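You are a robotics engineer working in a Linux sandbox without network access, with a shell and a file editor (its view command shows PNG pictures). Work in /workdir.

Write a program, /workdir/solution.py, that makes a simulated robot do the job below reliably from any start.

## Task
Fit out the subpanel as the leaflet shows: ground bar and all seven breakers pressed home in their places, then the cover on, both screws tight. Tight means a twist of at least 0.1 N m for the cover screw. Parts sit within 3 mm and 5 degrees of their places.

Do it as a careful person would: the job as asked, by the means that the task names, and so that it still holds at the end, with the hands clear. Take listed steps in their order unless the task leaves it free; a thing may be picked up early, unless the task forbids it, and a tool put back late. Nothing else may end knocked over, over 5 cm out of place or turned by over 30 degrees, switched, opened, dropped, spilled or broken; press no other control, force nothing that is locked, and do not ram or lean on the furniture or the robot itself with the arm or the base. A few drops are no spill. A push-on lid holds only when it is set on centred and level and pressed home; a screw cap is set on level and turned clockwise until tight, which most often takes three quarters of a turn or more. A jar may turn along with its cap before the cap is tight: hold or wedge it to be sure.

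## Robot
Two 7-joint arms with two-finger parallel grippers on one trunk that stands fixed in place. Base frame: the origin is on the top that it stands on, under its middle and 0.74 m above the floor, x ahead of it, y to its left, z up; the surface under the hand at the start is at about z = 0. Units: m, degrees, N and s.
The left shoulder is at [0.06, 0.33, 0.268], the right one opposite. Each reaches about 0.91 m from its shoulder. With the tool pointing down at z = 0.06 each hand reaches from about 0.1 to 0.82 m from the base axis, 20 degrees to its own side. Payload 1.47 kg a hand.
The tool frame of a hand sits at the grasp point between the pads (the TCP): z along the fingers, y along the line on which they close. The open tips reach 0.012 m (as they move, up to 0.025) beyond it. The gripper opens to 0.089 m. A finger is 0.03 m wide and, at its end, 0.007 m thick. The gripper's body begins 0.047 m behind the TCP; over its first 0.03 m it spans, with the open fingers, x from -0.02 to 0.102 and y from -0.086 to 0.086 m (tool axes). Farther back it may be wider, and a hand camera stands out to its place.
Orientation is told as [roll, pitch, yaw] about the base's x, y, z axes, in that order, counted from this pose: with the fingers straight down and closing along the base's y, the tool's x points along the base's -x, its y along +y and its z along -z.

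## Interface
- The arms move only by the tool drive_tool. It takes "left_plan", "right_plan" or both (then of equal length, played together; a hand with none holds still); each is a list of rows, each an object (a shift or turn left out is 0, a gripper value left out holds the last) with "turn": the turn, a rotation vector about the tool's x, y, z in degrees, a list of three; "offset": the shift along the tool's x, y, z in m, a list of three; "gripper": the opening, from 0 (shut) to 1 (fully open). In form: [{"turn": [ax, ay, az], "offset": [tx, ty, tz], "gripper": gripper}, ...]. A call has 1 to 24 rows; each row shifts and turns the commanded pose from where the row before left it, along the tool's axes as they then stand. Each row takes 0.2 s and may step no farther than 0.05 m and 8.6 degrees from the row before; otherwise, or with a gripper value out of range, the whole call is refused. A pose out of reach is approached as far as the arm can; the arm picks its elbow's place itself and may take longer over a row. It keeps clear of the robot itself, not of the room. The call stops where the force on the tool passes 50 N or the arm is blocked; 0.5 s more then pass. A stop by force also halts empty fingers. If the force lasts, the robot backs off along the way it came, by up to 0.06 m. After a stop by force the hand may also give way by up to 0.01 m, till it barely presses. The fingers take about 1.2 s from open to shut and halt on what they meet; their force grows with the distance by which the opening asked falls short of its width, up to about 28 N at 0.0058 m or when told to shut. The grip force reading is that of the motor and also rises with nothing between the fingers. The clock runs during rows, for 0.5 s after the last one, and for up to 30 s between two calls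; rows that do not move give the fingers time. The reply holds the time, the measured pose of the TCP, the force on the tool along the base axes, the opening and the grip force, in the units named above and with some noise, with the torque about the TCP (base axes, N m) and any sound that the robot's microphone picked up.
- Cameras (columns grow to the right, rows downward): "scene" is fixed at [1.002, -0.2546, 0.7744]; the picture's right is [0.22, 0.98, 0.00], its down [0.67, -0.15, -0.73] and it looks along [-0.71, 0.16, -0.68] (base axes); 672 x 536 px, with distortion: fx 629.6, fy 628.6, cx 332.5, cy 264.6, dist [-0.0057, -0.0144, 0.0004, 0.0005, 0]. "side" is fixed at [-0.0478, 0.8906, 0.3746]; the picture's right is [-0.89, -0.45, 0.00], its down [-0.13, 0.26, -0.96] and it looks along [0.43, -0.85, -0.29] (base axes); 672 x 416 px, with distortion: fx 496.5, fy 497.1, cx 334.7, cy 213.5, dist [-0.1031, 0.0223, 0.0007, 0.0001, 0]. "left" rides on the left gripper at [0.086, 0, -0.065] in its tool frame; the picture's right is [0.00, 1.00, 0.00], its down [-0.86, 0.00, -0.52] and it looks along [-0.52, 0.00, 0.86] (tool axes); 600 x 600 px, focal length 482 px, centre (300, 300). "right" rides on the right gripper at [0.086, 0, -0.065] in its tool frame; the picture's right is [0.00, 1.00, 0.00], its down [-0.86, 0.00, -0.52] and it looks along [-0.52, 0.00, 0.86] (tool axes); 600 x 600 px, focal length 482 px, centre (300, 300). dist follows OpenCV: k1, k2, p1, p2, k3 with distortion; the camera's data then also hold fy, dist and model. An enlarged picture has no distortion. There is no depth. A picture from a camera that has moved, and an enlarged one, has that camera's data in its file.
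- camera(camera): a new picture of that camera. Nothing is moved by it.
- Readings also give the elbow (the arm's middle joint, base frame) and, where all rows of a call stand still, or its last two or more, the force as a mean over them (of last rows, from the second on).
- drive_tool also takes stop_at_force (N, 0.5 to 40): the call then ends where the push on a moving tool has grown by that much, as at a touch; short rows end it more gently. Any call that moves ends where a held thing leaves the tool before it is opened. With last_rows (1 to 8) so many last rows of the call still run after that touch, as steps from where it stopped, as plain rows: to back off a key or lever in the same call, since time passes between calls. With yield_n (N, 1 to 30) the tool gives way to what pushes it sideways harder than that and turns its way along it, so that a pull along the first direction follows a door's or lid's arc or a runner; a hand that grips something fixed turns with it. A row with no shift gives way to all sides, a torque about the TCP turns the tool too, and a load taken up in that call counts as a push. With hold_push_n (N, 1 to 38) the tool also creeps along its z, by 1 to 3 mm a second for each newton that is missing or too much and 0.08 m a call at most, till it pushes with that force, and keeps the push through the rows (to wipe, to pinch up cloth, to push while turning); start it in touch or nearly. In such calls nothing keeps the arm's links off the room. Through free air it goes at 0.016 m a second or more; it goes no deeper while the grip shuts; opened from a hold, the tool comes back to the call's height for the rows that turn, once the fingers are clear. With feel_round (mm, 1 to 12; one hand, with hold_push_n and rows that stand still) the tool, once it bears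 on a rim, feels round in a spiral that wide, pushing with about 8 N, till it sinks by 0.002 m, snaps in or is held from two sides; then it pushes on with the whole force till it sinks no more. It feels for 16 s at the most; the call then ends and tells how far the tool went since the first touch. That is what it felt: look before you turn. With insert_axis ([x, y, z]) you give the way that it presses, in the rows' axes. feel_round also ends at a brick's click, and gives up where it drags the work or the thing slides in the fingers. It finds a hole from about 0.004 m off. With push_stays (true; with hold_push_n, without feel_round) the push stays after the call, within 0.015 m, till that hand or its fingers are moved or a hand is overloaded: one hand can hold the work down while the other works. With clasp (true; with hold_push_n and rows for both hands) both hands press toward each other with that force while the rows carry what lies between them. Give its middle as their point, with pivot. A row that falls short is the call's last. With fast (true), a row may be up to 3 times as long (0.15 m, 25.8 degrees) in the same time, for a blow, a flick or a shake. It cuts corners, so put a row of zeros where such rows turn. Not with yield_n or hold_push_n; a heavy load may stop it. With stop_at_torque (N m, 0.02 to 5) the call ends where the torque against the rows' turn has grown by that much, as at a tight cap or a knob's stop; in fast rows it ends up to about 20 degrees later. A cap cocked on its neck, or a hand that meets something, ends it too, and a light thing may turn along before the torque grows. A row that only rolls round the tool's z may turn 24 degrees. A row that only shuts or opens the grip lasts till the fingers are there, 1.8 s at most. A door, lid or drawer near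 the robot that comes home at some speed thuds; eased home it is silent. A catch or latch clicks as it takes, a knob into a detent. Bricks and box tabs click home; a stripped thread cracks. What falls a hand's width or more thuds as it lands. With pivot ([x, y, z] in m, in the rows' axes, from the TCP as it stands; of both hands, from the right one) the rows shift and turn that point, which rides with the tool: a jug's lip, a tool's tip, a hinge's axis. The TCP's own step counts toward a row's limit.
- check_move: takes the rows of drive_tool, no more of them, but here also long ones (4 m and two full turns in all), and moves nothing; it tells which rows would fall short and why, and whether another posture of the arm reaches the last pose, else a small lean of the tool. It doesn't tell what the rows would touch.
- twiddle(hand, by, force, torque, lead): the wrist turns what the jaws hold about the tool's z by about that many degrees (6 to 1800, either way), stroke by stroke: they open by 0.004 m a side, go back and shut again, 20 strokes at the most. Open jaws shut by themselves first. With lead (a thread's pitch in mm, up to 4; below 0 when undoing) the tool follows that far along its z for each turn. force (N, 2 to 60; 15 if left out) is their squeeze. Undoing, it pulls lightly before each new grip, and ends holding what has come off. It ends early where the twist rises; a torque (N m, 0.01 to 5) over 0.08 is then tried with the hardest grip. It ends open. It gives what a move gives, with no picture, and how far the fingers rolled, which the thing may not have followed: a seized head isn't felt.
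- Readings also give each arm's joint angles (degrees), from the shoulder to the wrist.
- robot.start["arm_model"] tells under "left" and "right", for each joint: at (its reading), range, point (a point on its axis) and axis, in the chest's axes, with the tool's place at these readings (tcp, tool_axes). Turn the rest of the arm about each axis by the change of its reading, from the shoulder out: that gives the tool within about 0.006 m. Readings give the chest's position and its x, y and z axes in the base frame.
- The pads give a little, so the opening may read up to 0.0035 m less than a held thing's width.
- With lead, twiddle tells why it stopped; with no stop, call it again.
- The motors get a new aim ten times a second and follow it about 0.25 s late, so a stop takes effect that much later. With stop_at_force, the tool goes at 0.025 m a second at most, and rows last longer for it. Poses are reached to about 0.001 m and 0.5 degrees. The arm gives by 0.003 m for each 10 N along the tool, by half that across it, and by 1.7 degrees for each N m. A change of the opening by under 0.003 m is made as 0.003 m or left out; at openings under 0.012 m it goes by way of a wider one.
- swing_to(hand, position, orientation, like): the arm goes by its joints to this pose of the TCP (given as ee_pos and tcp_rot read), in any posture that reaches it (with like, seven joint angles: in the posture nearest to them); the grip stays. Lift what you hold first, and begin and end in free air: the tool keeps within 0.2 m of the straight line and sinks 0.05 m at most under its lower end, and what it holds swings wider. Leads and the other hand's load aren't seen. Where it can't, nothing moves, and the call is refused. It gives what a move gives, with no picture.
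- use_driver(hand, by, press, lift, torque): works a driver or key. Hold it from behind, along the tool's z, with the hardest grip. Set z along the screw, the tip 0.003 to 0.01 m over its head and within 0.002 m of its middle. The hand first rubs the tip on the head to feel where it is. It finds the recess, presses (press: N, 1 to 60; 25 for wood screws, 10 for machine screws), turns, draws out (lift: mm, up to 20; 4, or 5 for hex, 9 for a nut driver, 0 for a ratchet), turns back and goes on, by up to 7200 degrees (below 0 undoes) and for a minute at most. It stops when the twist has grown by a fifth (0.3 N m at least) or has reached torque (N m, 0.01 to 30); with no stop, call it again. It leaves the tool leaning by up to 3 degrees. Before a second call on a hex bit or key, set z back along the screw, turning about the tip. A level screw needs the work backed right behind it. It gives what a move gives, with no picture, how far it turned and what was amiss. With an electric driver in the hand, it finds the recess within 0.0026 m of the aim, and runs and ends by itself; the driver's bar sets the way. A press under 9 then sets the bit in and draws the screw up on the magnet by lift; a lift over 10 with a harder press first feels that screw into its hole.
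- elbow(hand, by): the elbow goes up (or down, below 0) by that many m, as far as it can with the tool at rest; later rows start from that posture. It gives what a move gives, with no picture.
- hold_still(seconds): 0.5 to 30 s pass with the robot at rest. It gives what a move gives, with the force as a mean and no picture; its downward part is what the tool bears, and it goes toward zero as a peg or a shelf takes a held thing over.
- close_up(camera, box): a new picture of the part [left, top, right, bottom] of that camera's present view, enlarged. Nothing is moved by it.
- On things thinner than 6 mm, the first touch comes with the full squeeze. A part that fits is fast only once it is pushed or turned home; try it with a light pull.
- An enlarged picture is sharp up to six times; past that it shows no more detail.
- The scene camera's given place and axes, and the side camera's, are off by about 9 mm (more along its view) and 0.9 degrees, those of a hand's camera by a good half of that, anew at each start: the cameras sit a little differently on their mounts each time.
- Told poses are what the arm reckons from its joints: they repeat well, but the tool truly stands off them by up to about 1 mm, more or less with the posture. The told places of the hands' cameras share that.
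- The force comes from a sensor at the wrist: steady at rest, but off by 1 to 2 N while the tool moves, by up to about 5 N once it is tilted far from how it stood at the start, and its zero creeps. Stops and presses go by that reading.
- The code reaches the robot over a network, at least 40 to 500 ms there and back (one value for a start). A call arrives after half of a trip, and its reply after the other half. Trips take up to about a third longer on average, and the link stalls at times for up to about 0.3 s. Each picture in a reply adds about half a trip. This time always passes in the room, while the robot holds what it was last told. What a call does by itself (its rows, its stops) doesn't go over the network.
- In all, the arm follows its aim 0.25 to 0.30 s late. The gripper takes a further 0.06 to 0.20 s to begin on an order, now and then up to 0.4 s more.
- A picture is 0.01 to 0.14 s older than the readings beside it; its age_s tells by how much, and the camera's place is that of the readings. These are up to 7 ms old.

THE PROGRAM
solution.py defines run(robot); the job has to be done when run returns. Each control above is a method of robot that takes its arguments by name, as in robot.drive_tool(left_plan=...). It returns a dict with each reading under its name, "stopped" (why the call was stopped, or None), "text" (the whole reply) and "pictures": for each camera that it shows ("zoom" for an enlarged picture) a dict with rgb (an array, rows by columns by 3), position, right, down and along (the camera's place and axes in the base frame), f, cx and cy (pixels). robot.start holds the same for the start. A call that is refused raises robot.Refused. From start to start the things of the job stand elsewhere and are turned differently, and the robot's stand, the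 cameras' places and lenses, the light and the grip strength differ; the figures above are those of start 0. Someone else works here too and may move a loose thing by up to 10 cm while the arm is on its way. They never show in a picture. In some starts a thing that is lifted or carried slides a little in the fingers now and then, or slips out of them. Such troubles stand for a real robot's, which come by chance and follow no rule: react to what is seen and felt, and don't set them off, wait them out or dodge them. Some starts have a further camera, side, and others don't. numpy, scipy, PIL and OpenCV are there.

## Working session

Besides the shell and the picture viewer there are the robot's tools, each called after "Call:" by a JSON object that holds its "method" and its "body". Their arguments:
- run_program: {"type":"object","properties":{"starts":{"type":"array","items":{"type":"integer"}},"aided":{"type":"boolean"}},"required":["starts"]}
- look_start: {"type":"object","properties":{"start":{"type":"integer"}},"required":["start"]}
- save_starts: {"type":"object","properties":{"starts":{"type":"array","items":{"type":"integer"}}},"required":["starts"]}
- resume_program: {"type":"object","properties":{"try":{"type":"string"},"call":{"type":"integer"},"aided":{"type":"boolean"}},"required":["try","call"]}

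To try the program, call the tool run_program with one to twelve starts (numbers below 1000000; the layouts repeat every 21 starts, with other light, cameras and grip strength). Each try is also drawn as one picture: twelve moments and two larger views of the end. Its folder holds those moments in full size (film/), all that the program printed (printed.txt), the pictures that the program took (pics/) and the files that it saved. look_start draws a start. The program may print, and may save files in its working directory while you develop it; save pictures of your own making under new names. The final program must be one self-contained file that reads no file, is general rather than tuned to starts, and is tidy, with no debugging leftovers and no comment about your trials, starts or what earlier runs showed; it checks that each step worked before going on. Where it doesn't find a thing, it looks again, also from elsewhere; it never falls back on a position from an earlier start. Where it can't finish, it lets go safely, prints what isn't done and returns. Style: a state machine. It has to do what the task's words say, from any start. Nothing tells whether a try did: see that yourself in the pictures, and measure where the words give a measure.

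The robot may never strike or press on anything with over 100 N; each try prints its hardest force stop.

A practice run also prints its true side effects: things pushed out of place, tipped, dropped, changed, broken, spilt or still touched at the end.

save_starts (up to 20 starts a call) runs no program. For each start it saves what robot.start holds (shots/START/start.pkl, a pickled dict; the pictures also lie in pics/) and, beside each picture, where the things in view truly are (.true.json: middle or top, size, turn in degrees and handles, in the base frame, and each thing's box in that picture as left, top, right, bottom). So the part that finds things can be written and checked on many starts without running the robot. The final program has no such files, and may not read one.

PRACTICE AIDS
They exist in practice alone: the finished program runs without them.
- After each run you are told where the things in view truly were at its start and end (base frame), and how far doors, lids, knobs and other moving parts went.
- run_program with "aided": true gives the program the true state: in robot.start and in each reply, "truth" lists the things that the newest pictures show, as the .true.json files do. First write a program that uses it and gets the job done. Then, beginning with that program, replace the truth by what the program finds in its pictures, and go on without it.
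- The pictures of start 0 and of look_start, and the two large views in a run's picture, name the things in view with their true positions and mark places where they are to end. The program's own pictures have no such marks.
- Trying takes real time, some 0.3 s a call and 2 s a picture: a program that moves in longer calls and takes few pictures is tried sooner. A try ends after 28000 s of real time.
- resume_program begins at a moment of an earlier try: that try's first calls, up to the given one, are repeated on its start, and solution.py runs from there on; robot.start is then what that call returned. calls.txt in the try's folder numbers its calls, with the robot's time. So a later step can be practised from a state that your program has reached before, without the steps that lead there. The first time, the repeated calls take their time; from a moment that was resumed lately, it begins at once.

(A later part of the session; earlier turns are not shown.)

```bash
cd /workdir; cat dev/src/48_grasps.py dev/src/50_hand.py
```

```text
# ------------------------------------------------------------------------------------------------
# The ways to hold each part
# ------------------------------------------------------------------------------------------------

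class Grasp(NamedTuple):
    G: np.ndarray           # the tool's pose in the thing's frame
    width: float
    cost: float = 0.0
    play: float = 0.014     # by how much the fingers open beyond the width
    slack: float = 0.004    # by how much a good hold may differ from the width

    @property
    def opening(self):
        return min(self.width + self.play, OPEN)


def pinches(closing, width, centre, approaches, depths, cost=0.0, aside=0.0):
    """Grasps across an axis, in mm and degrees, with the camera on either side.

    The `approaches` are turns about that axis, counted from straight down (from y, if it is z).
    The tips end `depths` past the centre and `aside` from it. A shallower hold costs more.
    """
    y, first = np.eye(3)["xyz".index(closing)], np.array((0, 1, 0) if closing == "z" else (0, 0, -1))
    grasps = []
    for angle, depth in itertools.product(approaches, depths):
        z = turn(closing, angle)[:3, :3] @ first
        x = np.cross(y, z)
        G = pose(np.array([x, y, z]).T, (np.array(centre) + depth * z + aside * x) * MM - tip_reach(width * MM) * z)
        grasps += [Grasp(G @ turn("z", way), width * MM, cost + 0.3 * depths.index(depth)) for way in (0, 180)]
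    return grasps


def breaker_grasps(shape):
    """Final: by the ends of the cap, tips on the shoulders and clear of the slot before."""
    thickness = np.ptp(shape.bounds[:, 1]) / MM
    final = pinches("x", 40, (0, -3.5, 45.2), [0], [0])
    sideways = [angle + lean for angle in (90, 270) for lean in (0, -15, 15, -30, 30, -45, 45)]
    upright = [angle + lean for angle in (0, 180) for lean in (0, -15, 15, -30, 30)]
    others = (pinches("x", 74, (0, 0, 23), [0, 180] + sideways, [2, -3, -thickness / 4 - 2])
              + pinches("y", thickness, (0, 0, 23), range(0, 360, 30), [0, -10])
              + pinches("z", 59.8, (14, 0, 29.9), [0, 180], [2, -3], 1.0)
              + [grasp for x in (-37, 37) for grasp in pinches("z", 45, (x, 0, 22.5), upright, [2, -3], 2.0)])
    return final, others


def low_pinches(lying, place, yaws, width, cost, slack=0.004):
    """Grasps for a tight spot: the lowest corners of the leaning fingers take a lying thing at `place` (mm)."""
    grasps = []
    for yaw, (lean, aside), way in itertools.product(yaws, ((0, 5), (15, 6), (30, 2.5), (44, 0)), (0, 180)):
        T = (shift(place[0] * MM, place[1] * MM, 1.2 * MM) @ turn("z", yaw) @ shift(x=aside * MM) @ turn("y", lean)
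             @ shift(x=-15 * MM, z=tip_reach(width * MM)) @ turn("z", way) @ DOWN)
        grasps.append(Grasp(inverse(lying) @ T, width * MM, cost, slack=slack))
    return grasps


def bar_grasps(shape):
    """Final: by its top alone, since the fingers are too thick to follow it down beside the panel's wall."""
    final = pinches("x", 12, (0, 0, 8.5), [0], [0])
    others = pinches("x", 12, (0, 0, 8), [90, 270], [-33], 1.0) + pinches("z", 16, (0, 0, 8), [0, 180], [-33], 1.0)
    for y in (0, -20, 20, -38, 38):
        others += pinches("x", 12, (0, y, 8), [0, 180], [6], abs(y) / 70)
        others += pinches("z", 16, (0, y, 8), [90, 270], [4.3], abs(y) / 70)
    for (up, width), end in itertools.product((("+z", 12), ("-z", 12), ("+x", 16), ("-x", 16)), (-1, 1)):
        others += low_pinches(shape.resting(up), (0, 47 * end), [90 * end], width, 3.0)
    return final, others


def screw_grasps(shape):
    """It is picked by the head with the shank standing out, taken by the shank, then by the head from behind.

    All three close the same way, since a head that is taken askew stays askew.
    """
    final = pinches("y", 10.5, (0, 0, 15), [0], [0])
    others = pinches("y", 5.2, (0, 0, 10), [180], [0])
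    for lean in (0, 10, 20):
        others += pinches("y", 10.5, (0, 0, 22), [-81.3 - lean], [4.5, 3.6, 2.7], lean / 20, -10.5)
    lying = shape.resting("+z")
    for place, yaws, width, cost in (((10, 0), (0, 180), 10.5, 1.0), ((-3, 0), (0, 180), 5.2, 1.5),
                                     ((0, 0), (90, 270), 24, 1.5), ((4, 0), (-25, 25, 155, 205), 18, 3.0)):
        others += low_pinches(lying, place, yaws, width, cost, max(width - 3, 3) * MM)
    return final, others


def driver_grasps():
    """Final: from behind. Before that, across its handle; in a tight spot at a slant, or by its shaft."""
    others = []
    for z, width, cost in ((139, 32, 0.0), (176, 32, 0.0), (73, 6, 2.5)):
        across = (pinches("y", width, (0, 0, z), [-86.4], [16, 9, 5], cost)
                  + pinches("y", width, (0, 0, z), [-71, -101], [4], cost + 0.7)
                  + pinches("y", width, (0, 0, z), [-46, -58, -114, -126], [0.7], cost + 1.0))
        others += [grasp._replace(G=turn("z", roll) @ grasp.G) for grasp in across for roll in (0, -9, 9, -16, 16, 180)]
    return pinches("y", 32, (0, 0, 161), [0], [0]), others


@functools.cache
def makeshift_grasps(kind):
    """For a part that has come to lie in a tight spot: any hold by a good bit of the pads, from any side."""
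    boxes, dice = SHAPES[kind].boxes, np.random.default_rng(0)
    zones = [(0, boxes[0]), (2, boxes[0])] if kind == "bar" else []      # closing axis, and the box that is pinched
    if kind in BREAKERS:
        zones = [(0, boxes[0]), (0, boxes[1]), (1, boxes[0]), (1, boxes[1]), (2, boxes[0]),
                 (2, boxes[1] * [(1, 1, 0), (1, 1, 1)])]
    pad = np.mgrid[-14:15:2, 0:1, -19:0:2].reshape(3, -1).T * MM
    grasps = []
    for axis, box in zones:
        width, rims = box[1, axis] - box[0, axis], box + [[-0.012], [0.012]]
        rims[:, axis] = box[:, axis].mean()
        for grasp in pinches("xyz"[axis], width / MM, (0, 0, 0), dice.uniform(0, 360, 7000 // len(zones)), [0]):
            G = shift(*dice.uniform(*rims)) @ grasp.G
            touched = apply(G, pad + (0, 0, tip_reach(width)))
            touched = touched[((touched > box[0]) & (touched < box[1])).all(1)]
            if len(touched) >= 10:
                lever = np.linalg.norm(touched.mean(0) - boxes[0].mean(0))
                grasps.append(Grasp(G, width, 3 + 40 * lever + 30 / len(touched)))
    return grasps


DRAWN_BACK = np.array([shift(z=-z) for z in (0, 0.012, 0.025, 0.045)])


class Holds:
    """A part's grasps: the `final` ones in which it can be fitted, and the `others`."""

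    def __init__(self, shape, final, others=(), give=0.005, skew=12):
        own = Solids([(np.eye(4), shape.boxes)])
        self.final, self.give, self.skew = final, give, skew
        self.others = [grasp for grasp in others
                       if own.gap_to_boxes(grasp.G @ DRAWN_BACK, hand_boxes(grasp.width + 2 * MM)).min() > 0]

    def is_final(self, grasp):
        """Whether this is a final grasp, even if the part has slid out of it by up to `give` or turned by `skew`."""
        tips = shift(z=tip_reach(grasp.width))
        offsets = [inverse(final.G @ tips) @ grasp.G @ tips for final in self.final]
        return any(np.hypot(*T[:2, 3]) < 7 * MM and -self.give < T[2, 3] < 4 * MM
                   and angle_between(T, np.eye(4)) < self.skew for T in offsets)


def beside(held, grasps, gap=3 * MM):
    """Those grasps that the other hand can take while one holds, and that let that one draw back."""
    staying = Solids([(held.G, hand_boxes(held.width))])
    leaving = Solids([(held.G @ back, hand_boxes(held.opening)) for back in DRAWN_BACK])
    free = []
    for (width, opening), alike in itertools.groupby(grasps, lambda grasp: (grasp.width, grasp.opening)):
        alike = list(alike)
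        poses = np.array([grasp.G for grasp in alike])
        coming = staying.gap_to_boxes((poses[:, None] @ DRAWN_BACK).reshape(-1, 4, 4), hand_boxes(opening), 2 * gap)
        gaps = np.hstack([coming.reshape(len(alike), -1), leaving.gap_to_boxes(poses, hand_boxes(width), 2 * gap)])
        free += itertools.compress(alike, gaps.min(1) > gap)
    return free


HOLDS = {colour: Holds(SHAPES[colour], *breaker_grasps(SHAPES[colour]), give=0.009) for colour in BREAKERS}
HOLDS["bar"] = Holds(SHAPES["bar"], *bar_grasps(SHAPES["bar"]))
HOLDS["screw"] = Holds(SHAPES["screw"], *screw_grasps(SHAPES["screw"]))
HOLDS["driver"] = Holds(SHAPES["driver"], *driver_grasps(), give=0.008, skew=6)
HOLDS["cover"] = Holds(SHAPES["cover"], [grasp for lean in (0, -15, 15, -30, 30) for grasp in pinches(
    "x", 13.5, (45, 0, 7.5 + 13 * np.sin(np.radians(abs(lean)))), [lean], [0], abs(lean) / 15)], give=0.009)
# ------------------------------------------------------------------------------------------------
# The robot's controls
# ------------------------------------------------------------------------------------------------

class Setback(Exception):
    """A step did not work as planned; the state machine looks again and tries anew."""


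class Refusal(Setback):
    """The robot has refused a call, and nothing has moved."""


class Link:
    """Calls the robot and keeps its latest readings."""

    def __init__(self, robot):
        self.robot = robot
        self.readings = dict(robot.start)
        self.snaps = 0      # how often something was heard to snap home

    def call(self, control, **arguments):
        try:
            reply = getattr(self.robot, control)(**arguments)
        except self.robot.Refused as refusal:
            raise Refusal(f"{control} was refused: {refusal}") from None
        if "time_s" in reply:
            self.readings = reply
        self.snaps += any(line.startswith("heard") and ("snap" in line or "click" in line) for line in reply["text"].splitlines())
        return reply


def rows_through(poses):
    """The rows for drive_tool that lead from each of these poses to the next."""
    moves = [inverse(a) @ b for a, b in itertools.pairwise(poses)]
    return [{"offset": move[:3, 3].tolist(), "turn": Rotation.from_matrix(move[:3, :3]).as_rotvec(degrees=True).tolist()}
            for move in moves]


class Hand:
    """One arm with its gripper and camera."""

    def __init__(self, link, name):
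        self.link, self.name = link, name
        self.arm = Arm(name, link.robot.start)
        self.mount = CAMERA_MOUNT.copy()

    def reading(self, key):
        return np.array(self.link.readings[f"{self.name}_{key}"], float)

    @property
    def tool(self):
        return shift(*self.reading("ee_pos")) @ turn("xyz", self.reading("tcp_rot")) @ DOWN

    @property
    def q(self):
        return np.radians(self.reading("joint angles"))

    @property
    def opening(self):
        return float(self.reading("opening"))

    def drive(self, rows, **options):
        return self.link.call("drive_tool", **{f"{self.name}_plan": rows}, **options)

    def along(self, poses, **options):
        """Lead the tool through these poses. Gives the reason if the move was stopped."""
        rows = rows_through([self.tool, *poses])
        for first in range(0, len(rows), 24):
            stopped = self.drive(rows[first:first + 24], **options)["stopped"]
            if stopped:
                return stopped
        return None

    def line(self, target, step=0.03, **options):
        here = self.tool
        count = int(max(distance(here, target) / step, angle_between(here, target) / 7.5)) + 1
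        return self.along([between(here, target, (k + 1) / count) for k in range(count)], **options)

    def swing(self, q):
        """Go to a posture by the joints or, if the robot refuses that, lead the tool along the same way."""
        T = self.arm.layout(q[None])[0][0]
        angles = Rotation.from_matrix((T @ DOWN)[:3, :3]).as_euler("xyz", degrees=True)
        try:
            stopped = self.link.call("swing_to", hand=self.name, position=T[:3, 3].tolist(),
                                     orientation=angles.tolist(), like=np.degrees(q).tolist())["stopped"]
        except Refusal:
            stride = int(np.abs(q - self.q).sum()) + 1
            path = self.arm.layout(np.linspace(self.q, q, 16 * stride + 1))[0]
            if "fall short" in self.link.call("check_move", **{f"{self.name}_plan": rows_through(path[::stride])})["text"]:
                raise
            stopped = self.along(path[1:], stop_at_force=20.0)
        if stopped:
            raise Setback(f"the {self.name} arm was stopped on its way: {stopped}")

    def grip(self, opening):
        return self.drive([{"gripper": float(np.clip(opening / OPEN, 0, 1))}])

    def rest(self, seconds=0.5):
        return self.link.call("hold_still", seconds=seconds)

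    def in_view(self):
        """Parts of the robot, other than the fingers, that may show in a picture."""
        return []

    def look(self, at=None, span=None):
        """A picture; with `at` and `span` (m), enlarged round that place."""
        if at is not None:
            local = apply(inverse(self.tool @ self.mount), at)
            focal = self.link.robot.start["pictures"][self.name]["f"]
            half = float(np.clip(focal * span / 2 / local[2], 50, 300))
            middle = np.clip(300 + focal * local[:2] / local[2], half, 600 - half)
            box = np.round(np.r_[middle - half, middle + half]).astype(int).tolist()
            picture = self.link.call("close_up", camera=self.name, box=box)["pictures"]["zoom"]
        else:
            picture = self.link.call("camera", camera=self.name)["pictures"][self.name]
        return Shot(picture, self, self.reading("ee_pos"), self.opening, self.in_view())
```

```bash
cd /workdir; cat dev/src/55_mover.py dev/src/56_worker.py
```

```text
# ------------------------------------------------------------------------------------------------
# Free postures, and ways between them
# ------------------------------------------------------------------------------------------------

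MARGIN = 0.03       # the gap kept from everything on the way


class Mover(Hand):
    """A hand that plans its own way past what stands on the bench and past its partner."""

    def __init__(self, link, name):
        super().__init__(link, name)
        self.world = self.partner = None
        self.load = self.grasp = None
        self.dice = np.random.default_rng(0)

    def links(self, q):
        centres, radius = self.arm.layout(q[None])[1][0], self.arm.ball_radius
        return np.eye(4), np.stack([centres - 0.9 * radius[:, None], centres + 0.9 * radius[:, None]], 1)

    def body(self, q=None):
        tool = self.tool if q is None else self.arm.layout(q[None])[0][0]
        held = [(tool @ inverse(self.grasp.G), self.load.shape.boxes)] if self.load else []
        return [self.links(self.q if q is None else q), (tool, hand_boxes(self.opening)), *held]

    def in_view(self):
        return [self.links(self.q), *self.partner.body()[:2]]

    def room(self, *more, floor=0.04, without=None):
        """What this arm keeps clear of. Small things may lie anywhere on the bench, hence the floor."""
        shoulder = shift(*self.partner.arm.shoulder[:2]), SHOULDER
        return Solids([*self.world.obstacles(without), shoulder, slab(floor), *more])

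    def arm_gap(self, q, room):
        """For each posture, how near the arm's links come to the room or to its own hand."""
        T, balls = self.arm.layout(q)
        radius = self.arm.ball_radius
        upper = np.einsum("nki,nij->nkj", balls[:, :6] - T[:, None, :3, 3], T[:, :3, :3])
        own = Solids([(np.eye(4), hand_boxes(OPEN)[:-1])]).gap_to_points(upper) - radius[:6] + 0.02
        return np.hstack([room.gap_to_points(balls[:, 3:]) - radius[3:], own]).min(1)

    def hand_gap(self, T, room, opening=None):
        """For each pose of the tool, how near the hand and its load come to the room."""
        gaps = [room.gap_to_boxes(T, hand_boxes(self.opening if opening is None else opening))]
        if self.load:
            gaps.append(room.gap_to_boxes(T @ inverse(self.grasp.G), self.load.shape.boxes))
        return np.hstack(gaps).min(1)

    def clearance(self, q, room):
        return np.minimum(self.arm_gap(q, room), self.hand_gap(self.arm.layout(q)[0], room))

    def postures(self, targets, room, then=None):
        """For each target the easiest posture with the arm clear, and its cost (infinite if there is none).

        With `then`, the arm also has to get from there to these poses.
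        """
        swivels = (0, 0.7, -0.7, 1.4, -1.4)
        q = np.vstack([self.arm.seeds(np.asarray(targets), swivel) for swivel in swivels])
        cost, first = np.zeros(len(q)), None
        for goals in (targets,) if then is None else (targets, then):
            q, reached = self.arm.solve(np.tile(goals, (len(swivels), 1, 1)), q)
            gaps = self.arm_gap(q, room)
            strain = self.arm.strain(q) + 30 * np.maximum(MARGIN - gaps, 0)
            cost = np.maximum(cost, np.where(reached & (gaps > 0.008), strain, np.inf))
            first = q if first is None else first
        cost = (cost + 0.08 * np.linalg.norm(first - self.q, axis=1)).reshape(len(swivels), -1)
        best = cost.argmin(0), np.arange(len(targets))
        return first.reshape(len(swivels), -1, 7)[best], cost[best]

    def route(self, goal, room, shunned):
        """Postures to swing through: the shortest chain of free legs that does not set out for a `shunned` one."""
        ends = np.array([self.q, goal])
        tools = self.arm.layout(ends)[0]
        end_gaps = self.clearance(ends, room)

        def free(a, b):
            q = np.linspace(a, b, int(np.abs(a - b).max() / 0.05) + 3)
            away = np.linalg.norm(self.arm.layout(q)[0][:, None, :3, 3] - tools[:, :3, 3], axis=2)
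            needed = np.minimum(end_gaps - 0.3 * np.abs(end_gaps) - 0.002 + 0.2 * away, MARGIN).min(1)
            return (self.clearance(q, room) >= needed).all()

        if not shunned and free(*ends):
            return [goal]
        drawn_back = [move for T in tools for back in (0.06, 0.15) for move in (T @ shift(z=-back), raised(T, back))]
        stops = self.arm.solve(np.array(drawn_back), np.repeat(ends, 4, axis=0))[0]
        blends = ends[0] + self.dice.random((80, 1)) * (ends[1] - ends[0]) + self.dice.normal(0, 0.35, (80, 7))
        stops = np.vstack([stops, np.clip(blends - (0, 0.4, 0, 0, 0, 0, 0), *(self.arm.limits.T * 0.95))])
        usable = self.arm.strain(stops) < max(self.arm.strain(ends).max() + 1, 5)
        nodes = np.vstack([ends, stops[usable & (self.clearance(stops, room) > min(end_gaps.min(), MARGIN))]])
        length = np.linalg.norm(nodes[:, None] - nodes, axis=2) + 0.5
        for stop in shunned:
            length[0, np.abs(nodes - stop).max(1) < 0.5 * np.abs(ends[0] - stop).max()] = 0
        checked = set()
        while len(checked) < 250:
            before = dijkstra(length, indices=0, return_predecessors=True)[1]
            if before[1] < 0:
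                break
            chain = [1]
            while chain[0] != 0:
                chain.insert(0, before[chain[0]])
            for leg in zip(chain, chain[1:]):
                if leg not in checked:
                    checked.add(leg)
                    if not free(*nodes[list(leg)]):
                        length[leg] = 0
                        break
            else:
                return list(nodes[chain[1:]])
        return None

    def pieces(self, start, end):
        """The stops that cut a leg into pieces that swing_to takes as straight enough."""
        path = np.linspace(start, end, 13)
        points = self.arm.layout(path)[0][:, :3, 3]
        bow = np.linalg.norm(points - np.linspace(points[0], points[-1], 13), axis=1).max()
        if bow > 0.15 or min(points[0, 2], points[-1, 2]) - points[:, 2].min() > 0.035:
            return self.pieces(start, path[6]) + self.pieces(path[6], end)
        return [end]

    def follow(self, leg):
        """Swing along one leg. False if the arm has taken up another posture on the way."""
        for stop in self.pieces(self.q, leg):
            self.swing(stop)
            if np.abs(self.q - stop).max() > 0.7:
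                return False
        return True

    def travel(self, goal, meeting=False):
        """Go to a posture. Unless the hands are to meet, the partner makes way if it has to."""
        target, shunned = self.arm.layout(goal[None])[0][0], []
        crowded = self.clearance(goal[None], Solids(self.partner.body()))[0] < MARGIN
        for _ in range(5):
            if crowded and not meeting:
                self.partner.park()
            chain = self.route(goal, self.room(*self.partner.body()), shunned)
            crowded = not chain
            for leg in chain or ():
                try:
                    if not self.follow(leg):
                        break
                except Refusal:
                    crowded, shunned = True, shunned + [leg]
                    break
            if distance(self.tool, target) < 5 * MM and angle_between(self.tool, target) < 3:
                return
        raise Refusal(f"the {self.name} arm finds no free way")

    def park(self):
        side = np.sign(self.arm.shoulder[1])
        place = shift(0.3, side * 0.55, 0.36) @ turn("z", 180 + side * 40) @ DOWN
        if distance(self.tool, place) > 0.02:
            self.travel(self.postures([place], Solids())[0][0], meeting=True)

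    def viewpoint(self, target, away, slants=(0, 15, -15, 31, 45), yaws=range(0, 360, 30), wanted=None):
        """The cost of the best posture from which the camera looks at the target, and that posture.

        A slant is the camera's angle from the vertical; the first one listed is preferred. The
        more of the `wanted` points are in view, the better.
        """
        choices = list(itertools.product(yaws, slants))
        cameras = np.array([shift(*target) @ turn("z", yaw) @ turn("y", CAMERA_LEAN - slant) @ DOWN
                            @ pose(CAMERA_MOUNT[:3, :3]) @ shift(z=-away) for yaw, slant in choices])
        tools, room = cameras @ inverse(CAMERA_MOUNT), self.room()
        q, cost = self.postures(tools, room)
        cost[self.hand_gap(tools, room, OPEN) < MARGIN / 2] = np.inf
        wanted = target + 0.03 * (CORNERS[::2] - (0.5, 0.5, 0)) if wanted is None else wanted
        for k in np.flatnonzero(np.isfinite(cost)):
            local = apply(inverse(cameras[k]), wanted)
            blockers = Solids(self.world.blockers() + [self.links(q[k]), (tools[k], finger_boxes(OPEN)[:6])])
            seen = (np.abs(local[:, :2]).max(1) < 0.58 * local[:, 2]) & ~blockers.hide(wanted, cameras[k, :3, 3])
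            cost[k] += 6 * (1 - seen.mean()) + ((choices[k][1] - slants[0]) / 22) ** 2
        return cost.min(), q[cost.argmin()]


# ------------------------------------------------------------------------------------------------
# Handling things
# ------------------------------------------------------------------------------------------------

LEAST_SHARE = {"cover": 0.5, "bar": 0.65}       # of a thing's edges that a close view has to show
SLIDES = [np.eye(4), shift(z=5 * MM), shift(x=5 * MM), shift(x=-5 * MM), shift(z=-5 * MM), shift(z=10 * MM),
          turn("y", 10), turn("y", -10)]


class Worker(Mover):
    """A hand that closes in on things, holds them and lets them go."""

    def __init__(self, link, name):
        super().__init__(link, name)
        self.way_out = None     # the pose to which it draws back from close quarters
        self.holding_at = 0.0

    @property
    def held(self):
        """The pose of the load."""
        return self.tool @ inverse(self.grasp.G)

    @held.setter
    def held(self, T):
        self.grasp = self.grasp._replace(G=inverse(T) @ self.tool)

    def look_at(self, thing):
        """A picture of the thing, enlarged if the thing is small."""
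        return self.look(thing.middle, 0.09) if thing.kind == "screw" else self.look()

    def reach(self, target, within, **options):
        """Move straight, and once more if the arm's friction has left it short. Gives the reason of a stop."""
        stopped = self.line(target, **options)
        if not stopped and distance(self.tool, target) > within:
            stopped = self.line(target, **options)
        return stopped

    def move(self, target, within=3 * MM, **options):
        stopped = self.reach(target, within, **options)
        if stopped or distance(self.tool, target) > 5 * MM:
            raise Setback(f"the {self.name} hand was stopped: {stopped or 'it is out of reach'}")

    def adjust(self, target, within=0.4 * MM):
        """A small move that should touch nothing."""
        if distance(self.tool, target) > 0.035 or angle_between(self.tool, target) > 20:
            raise Setback(f"the {self.name} hand is too far from where it should be")
        self.move(target, within, stop_at_force=12.0)

    def steady(self, target, points, within):
        """The joints come to rest a little off. Move again until these points of the load are over their places."""
        points = apply(inverse(self.grasp.G), points)
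        for _ in range(20):
            if np.abs(apply(self.tool, points) - apply(target, points))[:, :2].max() < within:
                break
            self.line(shift(*self.dice.normal(0, 0.2 * MM, 3)) @ target, stop_at_force=12.0)

    def feel(self, target, force=4.0, step=4 * MM):
        """Go gently towards the target until something is touched. Gives the way that is left."""
        self.reach(target, 0.6 * MM, step=step, stop_at_force=force)
        return distance(self.tool, target)

    def close_in(self, start, target):
        """Go from the start of a straight approach to its end, and remember the way out."""
        self.way_out = self.tool
        self.adjust(start, 2 * MM)
        self.way_out = start
        if self.feel(target) > 2 * MM:
            raise Setback(f"something is in the way of the {self.name} hand")

    def back_out(self):
        way_out, self.way_out = self.way_out, None
        if way_out is not None:
            self.move(way_out)

    def close_on(self, thing, grasp):
        """Close with full force, but no farther: if the thing slips, the fingers should not catch it by a corner."""
        self.grip(grasp.width - grasp.slack - 3.5 * MM)
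        if abs(self.opening - grasp.width) > grasp.slack:
            closed_to = self.opening
            self.grip(grasp.opening)
            raise Setback(f"the {self.name} hand has missed the {thing.name} and closed to {closed_to / MM:.0f} mm")
        self.load, self.grasp, self.holding_at = thing, grasp, self.opening

    def still_holds(self):
        return self.opening > max(self.holding_at - 4 * MM, 2 * MM)

    def let_go(self):
        """Open and draw back. Gives the thing that was held."""
        thing, grasp = self.load, self.grasp
        thing.T = self.held
        self.load = self.grasp = None
        self.grip(grasp.opening)
        self.back_out()
        return thing

    def locate_load(self, shot):
        """The load's pose by a picture, or None. It is sought farther off only if it is not where it should be."""
        thing, shape = self.load, self.load.shape
        if not self.still_holds():
            raise Setback(f"the {thing.name} has left the {self.name} hand")
        if thing.kind == "screw":       # too little of it shows, unless this hand has it by the head
            return held_screw(shot, self.held) if shot.hand is self and 8 * MM < self.opening < 13 * MM else self.held
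        pads, others = self.tool @ shift(z=tip_reach(self.opening) - 5 * MM), [self.world.panel.solid]
        thing.T, share = fit(shape, self.held, [shot], spread(1, 1, 1, 0.6, 1.5, 0.6), pads, NEAR, others)
        needed = max(share + 0.12, 0.55)
        for slide in SLIDES if share < 0.75 else ():
            start = pads @ slide @ inverse(pads) @ self.held
            T, found = fit(shape, start, [shot], spread(3, 1, 3, 0.6, 5, 0.6), pads, WIDE, others)
            if found > needed:
                thing.T, share, needed = T, found, found + 0.03
        if share < LEAST_SHARE.get(thing.kind, 0.6):
            return None
        thing.settle([shot], others)
        return thing.T

    def measure_grasp(self, viewer=None):
        """See, by its own camera or the viewer's, how the load sits in the fingers. Gives the picture if it does show that."""
        self.load.T = self.held
        shot = (viewer or self).look_at(self.load)
        T = self.locate_load(shot)
        if T is None:
            return None
        self.held = T
        return shot

    def upright_at(self, axis, height, degrees=0.0):
        """The tool's pose that has the load on a frame's z axis, at this height and turned on clockwise by these degrees."""
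        yaw = heading((inverse(axis) @ self.held)[:3, 0])
        return axis @ shift(z=height) @ turn("z", yaw - degrees) @ self.grasp.G

    def spin(self, axis, height, degrees, step, **options):
        """Turn the load about that axis, by `step` degrees a row. Gives the reason if the turn was stopped."""
        turns = np.linspace(0, degrees, int(abs(degrees) / step) + 2)[1:]
        try:
            return self.along([self.upright_at(axis, height, by) for by in turns], **options)
        finally:
            self.way_out = raised(self.tool, 0.06)

    def press(self, until):
        """Push along the tool, harder if need be, until that many snaps have been heard. Then ease off."""
        for force in (30.0, 38.0, 38.0):
            self.drive([{}] * 8, hold_push_n=force)
            if self.link.snaps >= until:
                break
        self.drive([{}] * 6, hold_push_n=2.0)
```

```bash
cd /workdir; cat dev/src/58_plans.py dev/src/59_survey.py dev/trace.py dev/lg.sh dev/ed.py
```

```text
# ------------------------------------------------------------------------------------------------
# Choosing how to pick a thing up, and where the hands meet to pass it on
# ------------------------------------------------------------------------------------------------

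HOVER = 0.06        # how far from a grasp the hand stops for its last look
APPROACH = 0.085    # and how far above a seat


class Plan(NamedTuple):
    cost: float
    hand: Mover
    grasp: Grasp
    posture: np.ndarray
    seat: np.ndarray = None


def cheapest(plans, what):
    best = min(plans, key=lambda plan: plan.cost, default=None)
    if best is None or not np.isfinite(best.cost):
        raise Setback(f"there is no way to {what}")
    return best


def ways_to_seat(hand, step, grasps):
    """Plans that bring a part, held in one of these grasps, to its seat."""
    options = [(grasp, step.seat @ step.entry @ turn("z", yaw)) for grasp in grasps for yaw in step.yaws]
    targets, room = np.array([hand.world.panel.T @ seat @ grasp.G for grasp, seat in options]), hand.room(floor=0)
    postures, strains = hand.postures(raised(targets, APPROACH), room, targets)
    gaps = Solids([hand.world.panel.solid]).gap_to_boxes(targets, hand_boxes(grasps[0].width))[:, 2:].min(1)
    return [Plan(grasp.cost + strain, hand, grasp, q, seat)
            for (grasp, seat), strain, q, gap in zip(options, strains, postures, gaps) if np.isfinite(strain) and gap > 0]


class Handling:
    """For one step: the grasps in which each hand can fit the part, and those from which it can take one."""

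    def __init__(self, step, hands, fitters):
        self.holds, self.finals, self.vices = step.holds or HOLDS[step.kind], {}, {}
        for hand in hands:
            plans = ways_to_seat(hand, step, self.holds.final) if hand in fitters else []
            best = {id(plan.grasp): plan for plan in sorted(plans, key=lambda plan: -plan.cost)}.values()
            self.finals[hand] = [plan.grasp._replace(cost=plan.cost) for plan in best]
            self.vices[hand] = [grasp for grasp in self.holds.others if beside(grasp, self.finals[hand])]

    def onward(self, hand, grasp):
        """The grasps that the partner may take next, and the handovers that are then still to come."""
        finals = beside(grasp, self.finals[hand.partner])
        if finals:
            return finals, 0
        fitter = hand if self.finals[hand] else hand.partner
        return beside(grasp, self.vices[fitter]), 1 if fitter is hand else 2

    def effort(self, hand, grasp):
        """The cost of all that lies between this grasp and the seat."""
        for final in self.finals[hand]:
            if final.G is grasp.G:
                return final.cost
        grasps, more = self.onward(hand, grasp)
        return grasp.cost + (1.3 * (1 + more) + min(grasp.cost for grasp in grasps) + 0.5 * more if grasps else 8)


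def above(T, height):
    """The tool's pose lifted as steeply as it can be with the fingers sliding along what they hold."""
    way = np.array((0, 0, 1)) - T[2, 1] * T[:3, 1]
    return shift(*height * way / np.linalg.norm(way)) @ T


def ways_to_pick(hand, thing, grasps, clutter, handling):
    """Plans for the best of these grasps that the hand can lower onto the thing."""
    room, litter, own = hand.room(floor=-0.05, without=thing), Solids([(np.eye(4), clutter)]), Solids([thing.solid])
    options = []
    for grasp in grasps:
        T = thing.T @ grasp.G
        lean = tilt_of(T @ DOWN)
        if lean > 50 or apply(T, corners_of(finger_boxes(grasp.width)[:4]))[..., 2].min() < 0.6 * MM:
            continue
        way_in = np.array([above(T, height) for height in (1.2 * MM, 0.01, HOVER / 2, HOVER)])
        for narrow in (0.007, 0.0):
            tried = grasp._replace(play=grasp.play - narrow)
            boxes = hand_boxes(tried.opening)
            gap = room.gap_to_boxes(way_in, boxes, 0.008).min()
            if gap < 1.5 * MM or own.gap_to_boxes(way_in, boxes, 1 * MM).min() < 0:
                break
            tight = 250 * (narrow + 0.008 - gap) + 5 * (litter.gap_to_boxes(T[None], boxes).min() < 1.5 * MM)
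            options.append((lean / 20 + tight, tried))
    options = sorted(options, key=lambda option: option[0] + option[1].cost)[:150]
    if not options:
        return []
    targets = np.array([thing.T @ grasp.G for _, grasp in options])
    postures, strains = hand.postures([above(T, HOVER) for T in targets], hand.room(floor=0), targets)
    return [Plan(cost + strain + handling.effort(hand, grasp), hand, grasp, q)
            for (cost, grasp), strain, q in zip(options, strains, postures) if np.isfinite(strain)]


def plan_meeting(giver, taker, grasps):
    """The giver's posture and the taker's plan for passing the load on with one of these grasps."""
    world, dice, count = giver.world, giver.dice, 30000
    giver_room, taker_room = giver.room(), taker.room()
    choice = dice.integers(len(grasps), size=count)
    places = np.tile(np.eye(4), (count, 1, 1))
    places[:, :3, :3] = Rotation.random(count, dice).as_matrix()
    places[:, :3, 3] = dice.uniform((0.2, -0.3, 0.12), (0.45, 0.3, 0.3), (count, 3))
    gives, takes = places @ giver.grasp.G, places @ np.array([grasp.G for grasp in grasps])[choice]

    # Should the load slip, it had better fall a short way, and onto the bench beside the panel.
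    aside = np.abs(apply(inverse(world.panel.T), places[:, :3, 3])[:, 1])
    cost = np.array([grasp.cost for grasp in grasps])[choice] + 5 * places[:, 2, 3] + 2 * ((aside < 0.19) | (aside > 0.42))
    rough = cost.copy()
    for hand, T in ((giver, gives), (taker, takes)):
        wrist = T[:, :3, 3] - 0.25 * T[:, :3, 2]
        rough += 8 * np.linalg.norm(wrist - (0.33, 0.75 * hand.arm.shoulder[1], 0.36), axis=1)
    keep = np.argsort(rough)[:1000]
    gaps = np.minimum(giver.hand_gap(gives[keep], giver_room), taker.hand_gap(takes[keep], taker_room, OPEN))
    keep = keep[gaps > MARGIN / 2][:120]
    gives, takes, back = gives[keep], takes[keep], shift(z=-HOVER)
    giving, giver_strain = giver.postures(gives, giver_room, gives @ back)
    taking, taker_strain = taker.postures(takes @ back, taker_room, takes)
    cost = cost[keep] + giver_strain + taker_strain
    for k in np.argsort(cost)[:np.isfinite(cost).sum()]:
        closed_in = taker.arm.solve(takes[k:k + 1], taking[k:k + 1])[0]
        if min(taker.arm_gap(closed_in, Solids(giver.body(giving[k])))[0],
               giver.arm_gap(giving[k:k + 1], Solids(taker.body(closed_in[0])))[0]) > MARGIN / 2:
            return giving[k], Plan(cost[k], taker, grasps[choice[keep[k]]], taking[k])
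    raise Setback("the hands find no place to meet")


def places_to_set_down(hand):
    """Poses of the tool, with postures above them, that lay the load down in the open; the best first."""
    world, shape, G = hand.world, hand.load.shape, hand.grasp.G
    upright = (turn("z", 180) @ DOWN @ inverse(G))
    upright = shift(*-apply(upright, shape.middle)) @ upright
    upright = raised(upright, -min(apply(upright, corners_of(shape.boxes))[..., 2].min(),
                                   apply(upright @ G, corners_of(finger_boxes(hand.opening)))[..., 2].min()))
    lies = [T for T in (shape.resting(up) for up in shape.ups) if tilt_of(T @ G @ DOWN) < 55]
    lying = min(lies, key=lambda T: tilt_of(T @ G @ DOWN), default=upright)
    low, high = world.work_area()
    spots = np.mgrid[0.2:0.56:0.03, low[1] + 0.1:high[1] - 0.1:0.03, 0.03:0.04].reshape(3, -1).T
    room = hand.room(floor=-0.2)
    cost = 4 * np.linalg.norm(spots - hand.tool[:3, 3], axis=1) + 60 * np.maximum(0.09 + shape.radius - room.gap_to_points(spots), 0)
    places = []
    while len(places) < 6 and np.isfinite(cost.min()):
        spot = spots[cost.argmin()]
        cost[np.linalg.norm(spots - spot, axis=1) < 0.05] = np.inf
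        targets = np.array([shift(*spot[:2]) @ turn("z", yaw) @ lying @ G for yaw in range(0, 360, 30)])
        postures, strains = hand.postures(raised(targets, HOVER + 0.02), room, targets)
        strains[hand.hand_gap(targets, room, hand.grasp.opening) < 0.01] = np.inf
        if np.isfinite(strains.min()):
            places.append((targets[strains.argmin()], postures[strains.argmin()]))
    return places


# ------------------------------------------------------------------------------------------------
# Looking round
# ------------------------------------------------------------------------------------------------

def go_and_see(hands, target, away, **options):
    """Bring the camera that gets there best to a view of the target. Gives its hand, or None."""
    for hand in hands:
        if hand.opening < 0.07:
            hand.grip(OPEN)
    views = [(*hand.viewpoint(np.asarray(target, float), away, **options), hand) for hand in hands]
    for cost, posture, hand in sorted(views, key=lambda view: view[0]):
        with contextlib.suppress(Refusal):
            if np.isfinite(cost):
                hand.travel(posture)
                return hand
    return None


def view_of(hands, target, away, **options):
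    """The same, from farther off if need be."""
    return go_and_see(hands, target, away, **options) or go_and_see(hands, target, away + 0.1, **options)


def views_round(hands, target, away, span=None):
    """Up to three pictures of a place from well apart; with a `span`, enlarged to that width."""
    shots, yaws = [], np.arange(0, 360, 30)
    for slanting in (True, True, True, False):
        options = {"slants": (25, 15, 35), "yaws": yaws} if slanting else {"slants": (0, -15, 45)}
        hand = len(shots) < 3 and view_of(hands, target, away, **options)
        if hand:
            shots.append(hand.look(target, span) if span else hand.look())
            yaws = yaws[np.cos(np.radians(yaws + 90 - heading(hand.tool[:3, 1]))) < 0.3]
    return shots


class Survey:
    """Pictures of the work area, each taken where most is still unseen, beginning near `first`."""

    def __init__(self, world, hands, first=None):
        self.world, self.hands, self.shots = world, hands, []
        low, high = world.work_area()
        grid = np.mgrid[low[0]:high[0]:0.03, low[1]:high[1]:0.03].reshape(2, -1).T
        self.points = np.c_[grid, np.full(len(grid), 4 * MM)]
        self.near = np.abs(grid[:, None] - grid).max(-1) < 0.2
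        self.need = np.ones(len(grid))
        if first is not None:
            self.need += 20 * (np.linalg.norm(grid - first[:2], axis=1) < 0.13)

    def extend(self):
        """Take the next picture. False once there is no more to see."""
        blockers = Solids(self.world.blockers())
        above = self.points + np.arange(0, 0.27, 0.03)[:, None, None] * (0, 0, 1)
        self.need[blockers.gap_to_points(above).min(0) < 8 * MM] = 0
        while True:
            gain = self.near @ self.need
            if gain.max() < 6:
                return False
            group = self.near[gain.argmax()] & (self.need > 0)
            target = np.average(self.points[group], axis=0, weights=self.need[group])
            self.need[group] *= 0.4
            hand = go_and_see(self.hands, target, 0.45, wanted=self.points[group])
            if hand:
                self.shots.append(hand.look())
                self.need[self.shots[-1].sees(self.points, blockers, 25)] = 0
                return True


CALIBRATION_VIEWS = (((0, 0, 0), 0.40, 180, 0), ((0, -0.07, 0), 0.36, 200, -10), ((-0.015, 0.06, 0), 0.34, 180, 25),
                     ((0, 0, 0), 0.36, 90, -5), ((0, 0, 0), 0.34, -100, 35))       # target, distance, yaw, slant


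def views_of_panel(hand):
    """Pictures of the panel from different sides, slants and distances."""
    panel, shots = hand.world.panel.T, []
    ahead = heading(panel[:3, 3] - hand.arm.shoulder)
    for target, away, yaw, slant in CALIBRATION_VIEWS:
        if go_and_see([hand], apply(panel, target), away, slants=slant + np.array([0, 12, -12, 24]),
                      yaws=ahead + yaw + np.array([0, 15, -15])):
            shots.append(hand.look())
    return shots



# ======================= dev tracing =======================
import pickle,time,os,traceback,sys,warnings
warnings.simplefilter('ignore')
np.set_printoptions(suppress=True,linewidth=200,precision=1)
_LOG=open('log.txt','w'); _J={}; _N=[0]; _SHOTS=[]; _print=print
def pstr(T): return f"{T[:3,3]*1000} r{Rotation.from_matrix(T[:3,:3]).as_euler('xyz',degrees=True)}"
def log(*a): _print(*a,file=_LOG,flush=True)
def print(*a):
    log('>>',*a)
    if str(a[0]).startswith(('Not done','The subpanel')): _print(*a)
_call=Link.call
def call(self,control,**a):
    _N[0]+=1
    try: r=_call(self,control,**a)
    except Setback as e: _N[0]-=1; log('   REFUSED',_N[0],control,{k:np.round(v,3).tolist() if k!='hand' else v for k,v in a.items() if 'plan' not in k},str(e)[:200],self.readings['left_joint angles'],self.readings['right_joint angles']); raise
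    extra=[l for l in r['text'].split('\n') if l and not l.startswith(('left_','right_','chest','time_s','left joints','right joints','stops so far'))]
    if control not in('camera','close_up') and (extra or r.get('stopped')):
        h=a.get('hand') or ('left' if 'left_plan' in a else 'right')
        log(f'   [{_N[0]}]',control,h,{k:v for k,v in a.items() if 'plan' not in k and k not in('hand','position','orientation','like')},extra,'F',r.get(h+'_wrist_force'),'z',r.get(h+'_ee_pos',[0]*3)[2],'o',r.get(h+'_opening'))
    if 'truth' in r and control=='camera' and DEV.get('truth'): log('   TRUTH',[(t['name'][-6:],t['centre'],t['yaw'],t.get('tilt')) for t in r['truth'] if any(k in t['name'] for k in DEV['truth'])])
    if 'truth' in r and control=='camera': _J.setdefault('all',[]).extend(dict(t,call=_N[0]) for t in r['truth'])
    return r
Link.call=call
_look=Hand.look
def look(self,*a,**k):
    s=_look(self,*a,**k); s.no=len(_SHOTS); s.call=_N[0]
    _SHOTS.append(dict(call=_N[0],f=s.focal,cx=s.centre[0],cy=s.centre[1],tool=s.tool,opening=self.opening,robot=(s.robot.axes,s.robot.centre,s.robot.half),hand=self.name,mount=self.mount.copy(),zoom=bool(a))); return s
Hand.look=look
_fit=fit; _FITS=[]
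def fit(shape,T,shots,*a,**k):
    T2,sh=_fit(shape,T,shots,*a,**k); who=sys._getframe(1).f_code.co_name
    if who=='best_fit': who=sys._getframe(2).f_code.co_name
    if who=='<listcomp>' and sys._getframe(3).f_code.co_name=='confirm': who='refresh'
    if who not in('panel_as_seen','<listcomp>','<genexpr>','calibrate','search','find_breakers'):
        kind=next((n for n,s in SHAPES.items() if s is shape),'panel+'); m=shape.middle
        log(f'   fit {who} {kind} pic{shots[0].call} share {sh:.2f} d{(apply(T2,m)-apply(T,m))*1000} a{angle_between(T,T2):.1f}')
        _FITS.append((shots[0].call,kind,T,T2,who))
    return T2,sh
_cal=calibrate
def calibrate(hand,*a,**k):
    P,sh=_cal(hand,*a,**k); log('   calib',hand.name,pstr(P),round(sh,2),pstr(inverse(CAMERA_MOUNT)@hand.mount)); return P,sh
def _wrap(cls,name,text):
    f=getattr(cls,name)
    def g(self,*a,**k):
        r=f(self,*a,**k); log('  ',name,text(self,r,*a)); return r
    setattr(cls,name,g)
_wrap(Worker,'feel',lambda s,r,*a:f"{s.name} left {(a[0]-s.tool)[:3,3]*1000} a{angle_between(a[0],s.tool):.1f} F{s.reading('wrist_force')}")
_wrap(Hand,'line',lambda s,r,*a:f"{s.name} left {(a[0]-s.tool)[:3,3]*1000} a{angle_between(a[0],s.tool):.1f}")
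_wrap(Worker,'press',lambda s,r,*a:f"{s.link.snaps} z{s.tool[2,3]*1000:.1f} F{s.reading('wrist_force')}")
_wrap(Worker,'close_on',lambda s,r,t,g:f"{s.name} {t.kind} {s.opening*1000:.1f}/{g.width*1000:.1f} at {s.tool[:3,3]*1000} lean {tilt_of(s.tool@DOWN):.0f} G {pstr(g.G)} F{s.reading('wrist_force')}")
_wrap(Worker,'locate_load',lambda s,r,*a:'UNSEEN' if r is None else f"{s.name} by {a[0].hand.name} d{(apply(inverse(s.tool)@r,s.load.shape.middle)-apply(inverse(s.grasp.G),s.load.shape.middle))*1000} a{angle_between(r,s.held):.1f} trust {s.load.trust:.1f}")
_wrap(Job,'take_stock',lambda s,r,k,*a:f"{k} {[(t.middle*1000).round().tolist()+[round(float(t.trust),1)] for t in s.world.all_of(k)]}")
_wrap(Job,'drive_screw',lambda s,r,*a:f"{r} h {(s.seating.hand.held-s.bore)[:3,3]*1000} q7 {np.degrees(s.seating.hand.q[6]):.0f} F{s.seating.hand.reading('wrist_force')} M{s.seating.hand.reading('torque').tolist()}")
_wrap(Job,'sound',lambda s,r,*a:f"load in tool {pstr(inverse(s.seating.hand.grasp.G))}")
_wrap(Job,'height_of_screw',lambda s,r,*a:f"{r}")
def _rating(H,T): return [round(float(x),2) for x in H.support(T)]
_climb=Hunt.climb
def climb(self,*a): self.last=_climb(self,*a); return self.last
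Hunt.climb=climb
_wrap(Hunt,'polish',lambda s,r,*a:f"{s.kind} pics{[x.call for x in s.shots]} {'NONE' if r is None else 'ok'} {_rating(s,s.last if r is None else r)} at {apply(s.last,s.shape.middle)*1000} tilt {tilt_of(s.last):.0f}"+(_FITS.append((s.shots[0].call,s.kind,a[0],s.last if r is None else r,'hunt')) or ''))
_sw=Hand.swing
def swing(self,q):
    _sw(self,q)
    if np.abs(self.q-q).max()>.45: log('   swing off',self.name,np.degrees(q).round(),np.degrees(self.q-q).round())
Hand.swing=swing
_he=hole_error
def hole_error(T,s):
    r=_he(T,s); log('   hole_error',(apply(T,HOLES)-apply(s,HOLES))[:,:2].ravel()*1000); return r
def _snapshot(job):
    return dict(todo=[next((i for i,t in enumerate(STEPS) if t is s),None) if s.holds is None else (s.seat,tuple(s.holds.final[0])) for s in job.steps],
      panel=job.world.panel and (job.world.panel.T,job.world.panel.shape.boxes,job.world.panel.shape.marks),leaflet=job.world.leaflet and job.world.leaflet.T,
      loose=[(t.kind,t.T,t.trust,t is job.target) for t in job.world.loose],fitters=[h.name for h in job.fitters],seating=job.seating and (job.seating.hand.name,job.seating.grasp and tuple(job.seating.grasp),job.seating.posture,job.seating.seat),let_go_at=job.let_go_at,correction=job.correction,last_seen=job.last_seen,due=job.due-job.link.snaps,
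      target=job.target and (job.target.kind,job.target.T,job.target.trust),clutter=job.clutter,mistaken=job.mistaken,readings={k:v for k,v in job.hands[0].link.readings.items() if k not in('pictures','truth')},
      hands=[(h.mount,h.load and (h.load.kind,h.load.T,h.load.trust),h.grasp and tuple(h.grasp),h.holding_at,h.way_out,None) for h in job.hands])
def _restore(job,d):
    def th(k,T,tr): t=Thing(k,T); t.trust=tr; return t
    W=job.world; job.steps=[STEPS[i] if isinstance(i,int) else Step("driver","screwdriver back in its place","put_back",i[0],holds=Holds(SHAPES['driver'],[Grasp(*i[1])],HOLDS['driver'].others)) for i in d['todo']] if 'todo' in d else STEPS[11-d['steps']:]
    W.panel=Thing('panel',d['panel'][0]); W.panel.shape=Shape(d['panel'][1],[d['panel'][2]]); W.leaflet=Thing('leaflet',d['leaflet'])
    job.target=d['target'] and th(*d['target']); job.clutter=d['clutter']; job.let_go_at=d.get('let_go_at'); job.correction=d.get('correction'); job.last_seen=d.get('last_seen'); job.due=d.get('due',1)
    W.loose=[job.target if tg else th(k,T,tr) for k,T,tr,tg in d['loose']]
    job.fitters=[h for h in job.hands if h.name in d['fitters']]
    st=d.get('seating'); job.seating=st and Plan(0,next(h for h in job.hands if h.name==st[0]),st[1] and Grasp(*st[1]),st[2],st[3])
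    if job.steps: job.handling=Handling(job.step,job.hands,job.fitters)
    for h,(m,l,g,at,wo,aim) in zip(job.hands,d['hands']):
        h.mount=m; h.load=l and job.target; h.grasp=g and Grasp(*g); h.holding_at=at; h.way_out=wo
    job.resume=job.choose; job.mistaken=d.get('mistaken',[])
_SNAP={}
def _state(name):
    f=getattr(Job,name)
    def g(self):
        log(f"{name} call {_N[0]} t {self.hands[0].link.readings['time_s']:.0f} cpu {time.process_time():.0f}")
        _SNAP[_N[0]]=(name,_snapshot(self)); pickle.dump(_SNAP,open('snap.pkl','wb')); pickle.dump((_SHOTS,_FITS,_J.get('truth')),open('trace.pkl','wb'))
        if DEV.get('stop') and DEV['stop'](self,name): raise KeyboardInterrupt
        if self.setbacks>DEV.get('setbacks',99): raise KeyboardInterrupt
        return f(self)
    setattr(Job,name,g)
for _n in 'find_panel survey calibrate choose search inspect examine tick_off pick regrip set_down carry seat_breaker seat_bar press_home seat_cover seat_screw check check_screw check_cover shift_cover find_tip stroke check_twist put_back check_driver finish recover give_up'.split()+[n for n in vars(Job) if n.startswith('state_')]:
    if hasattr(Job,_n): _state(_n)
def dropper(job,k,count=4):
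    rng=np.random.default_rng(k+int(os.getcwd().split('start')[-1])); regrip=job.regrip; drops=[]
    def state():
        if len(STEPS)-len(job.steps)<k: return regrip()
        h=job.holder; th=h.load; W=job.world; cov=W.all_of('cover'); oncover=bool(cov) and len(drops)%3==2
        base=cov[0].T if oncover else W.panel.T
        for _ in range(200):
            place=apply(base,(rng.uniform(-.06,.06),rng.uniform(-.11,.11),0))*(1,1,0)+(0,0,rng.uniform(.15,.26))
            T=turn('z',rng.uniform(0,360))@turn('y',rng.uniform(0,30 if th.kind=='cover' else 80))@turn('z',rng.uniform(0,360))@DOWN
            T=shift(*place-apply(T@inverse(h.grasp.G),th.shape.middle))@T; room=h.room(); q,c=h.postures([T],room)
            if c[0]<3 and h.hand_gap(T[None],room)[0]>.025: break
        else: raise KeyboardInterrupt
        h.travel(q[0]); h.load=h.grasp=None; h.grip(OPEN); h.rest(1.5); first=_N[0]; centre=base[:3,3]*(1,1,0)+(0,0,.02); calls=[]; seen={}
        def see(target,away,**o):
            v=go_and_see(job.fitters,target,away,**o)
            if v: calls.append(v.look().call)
        see(centre,.4)
        for y in (0,90,180,270): see(centre,.33,slants=(28,20,36),yaws=(y,y+25,y-25))
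        name={'red':'red double breaker','cover':'steel cover','screw':'cover screw'}.get(th.kind,th.name)
        far=list(calls); known=[t.middle for t in W.loose]+[d['truth'] for d in drops if d['truth'] is not None]+[apply(W.panel.T@s.seat,SHAPES[s.kind].middle) for s in STEPS[:k]]
        return_truth=[np.array(t['centre']) for t in _J.get('all',[]) if t['name']==name and t['call']>first and min([np.linalg.norm(np.array(t['centre'])-m) for m in known]+[1])>.008]
        truth=min(return_truth,key=lambda p:np.linalg.norm(p-place),default=None)
        if truth is not None:
            for y in (0,120,240): see(truth,.36 if th.kind=='cover' else .22,slants=(22,10,31,0),yaws=(y,y+30,y-30))
        drops.append(dict(kind=th.kind,place=place,truth=truth,far=far,near=calls[len(far):],oncover=oncover,snap=max(_SNAP))); log('>> drop',drops[-1]); pickle.dump(drops,open('drops.pkl','wb'))
        job.steps.pop(0); job.missed=[]; job.setbacks=0
        if len(drops)>=count or not job.steps or th.kind=='cover': raise KeyboardInterrupt
        return job.choose
    job.regrip=state
def run(robot):
    if DEV.get('resume'):
        d,c=DEV['resume']; robot.start.update({k:v for k,v in pickle.load(open(f'/workdir/runs/{d}/start.pkl','rb')).items() if k not in robot.start or k=='pictures'})
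    pickle.dump(dict(robot.start),open('start.pkl','wb'))
    job=Job(robot)
    if DEV.get('resume'):
        SN=pickle.load(open(f'/workdir/runs/{d}/snap.pkl','rb')); name,snap=SN[DEV.get('snap') or max(k for k in SN if k<=c)]; _restore(job,snap); _N[0]=c
        job.find_panel=getattr(job,DEV.get('state',name))
    if DEV.get('resume') and 'todo' not in snap and not snap['steps']:
        import types; job.last_seen=job.world.panel.middle+(-.14,-.05,0)
    if DEV.get('hook'): DEV['hook'](job)
    n=int(os.getcwd().split('start')[-1].split('_')[0])
    if n in DEV.get('drop',{}): dropper(job,DEV['drop'][n])
    try: job.run()
    except KeyboardInterrupt: _print('dev stop')
    except Exception: log(traceback.format_exc()); _print('CRASH')
    finally: pickle.dump((_SHOTS,_FITS,_J.get('truth')),open('trace.pkl','wb'))
#!/bin/bash
# lg.sh run [from-regex] : compact log
sed -n "/${2:-^choose}/,\$p" /workdir/runs/$1/log.txt | grep -v "fit locate_load\|fit confirm\|fit find\|fit refresh\|^   line\|^recover\|^choose\|^inspect" | sed 's/the commanded pose.*//; s/the force on the tool changed by as much as was asked/force/; s/drive_tool//; s/ cpu .*//' | cut -c1-190
import glob
def sub(a,b,count=1):
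    """replace text in whichever source part holds it"""
    hits=[f for f in sorted(glob.glob('/workdir/dev/src/*.py'))+['/workdir/dev/trace.py'] if a in open(f).read()]
    assert hits,('not found',a[:70])
    n=sum(open(f).read().count(a) for f in hits); assert count is None or n==count,(n,a[:70])
    for f in hits: s=open(f).read(); open(f,'w').write(s.replace(a,b))
def block(start,end,new):
    """replace from start up to (not including) end"""
    hits=[f for f in sorted(glob.glob('/workdir/dev/src/*.py')) if start in open(f).read()]; assert len(hits)==1,(hits,start)
    s=open(hits[0]).read(); assert s.count(start)==1,start; i=s.index(start); j=s.index(end,i+len(start)) if end else len(s); open(hits[0],'w').write(s[:i]+new+s[j:])
```

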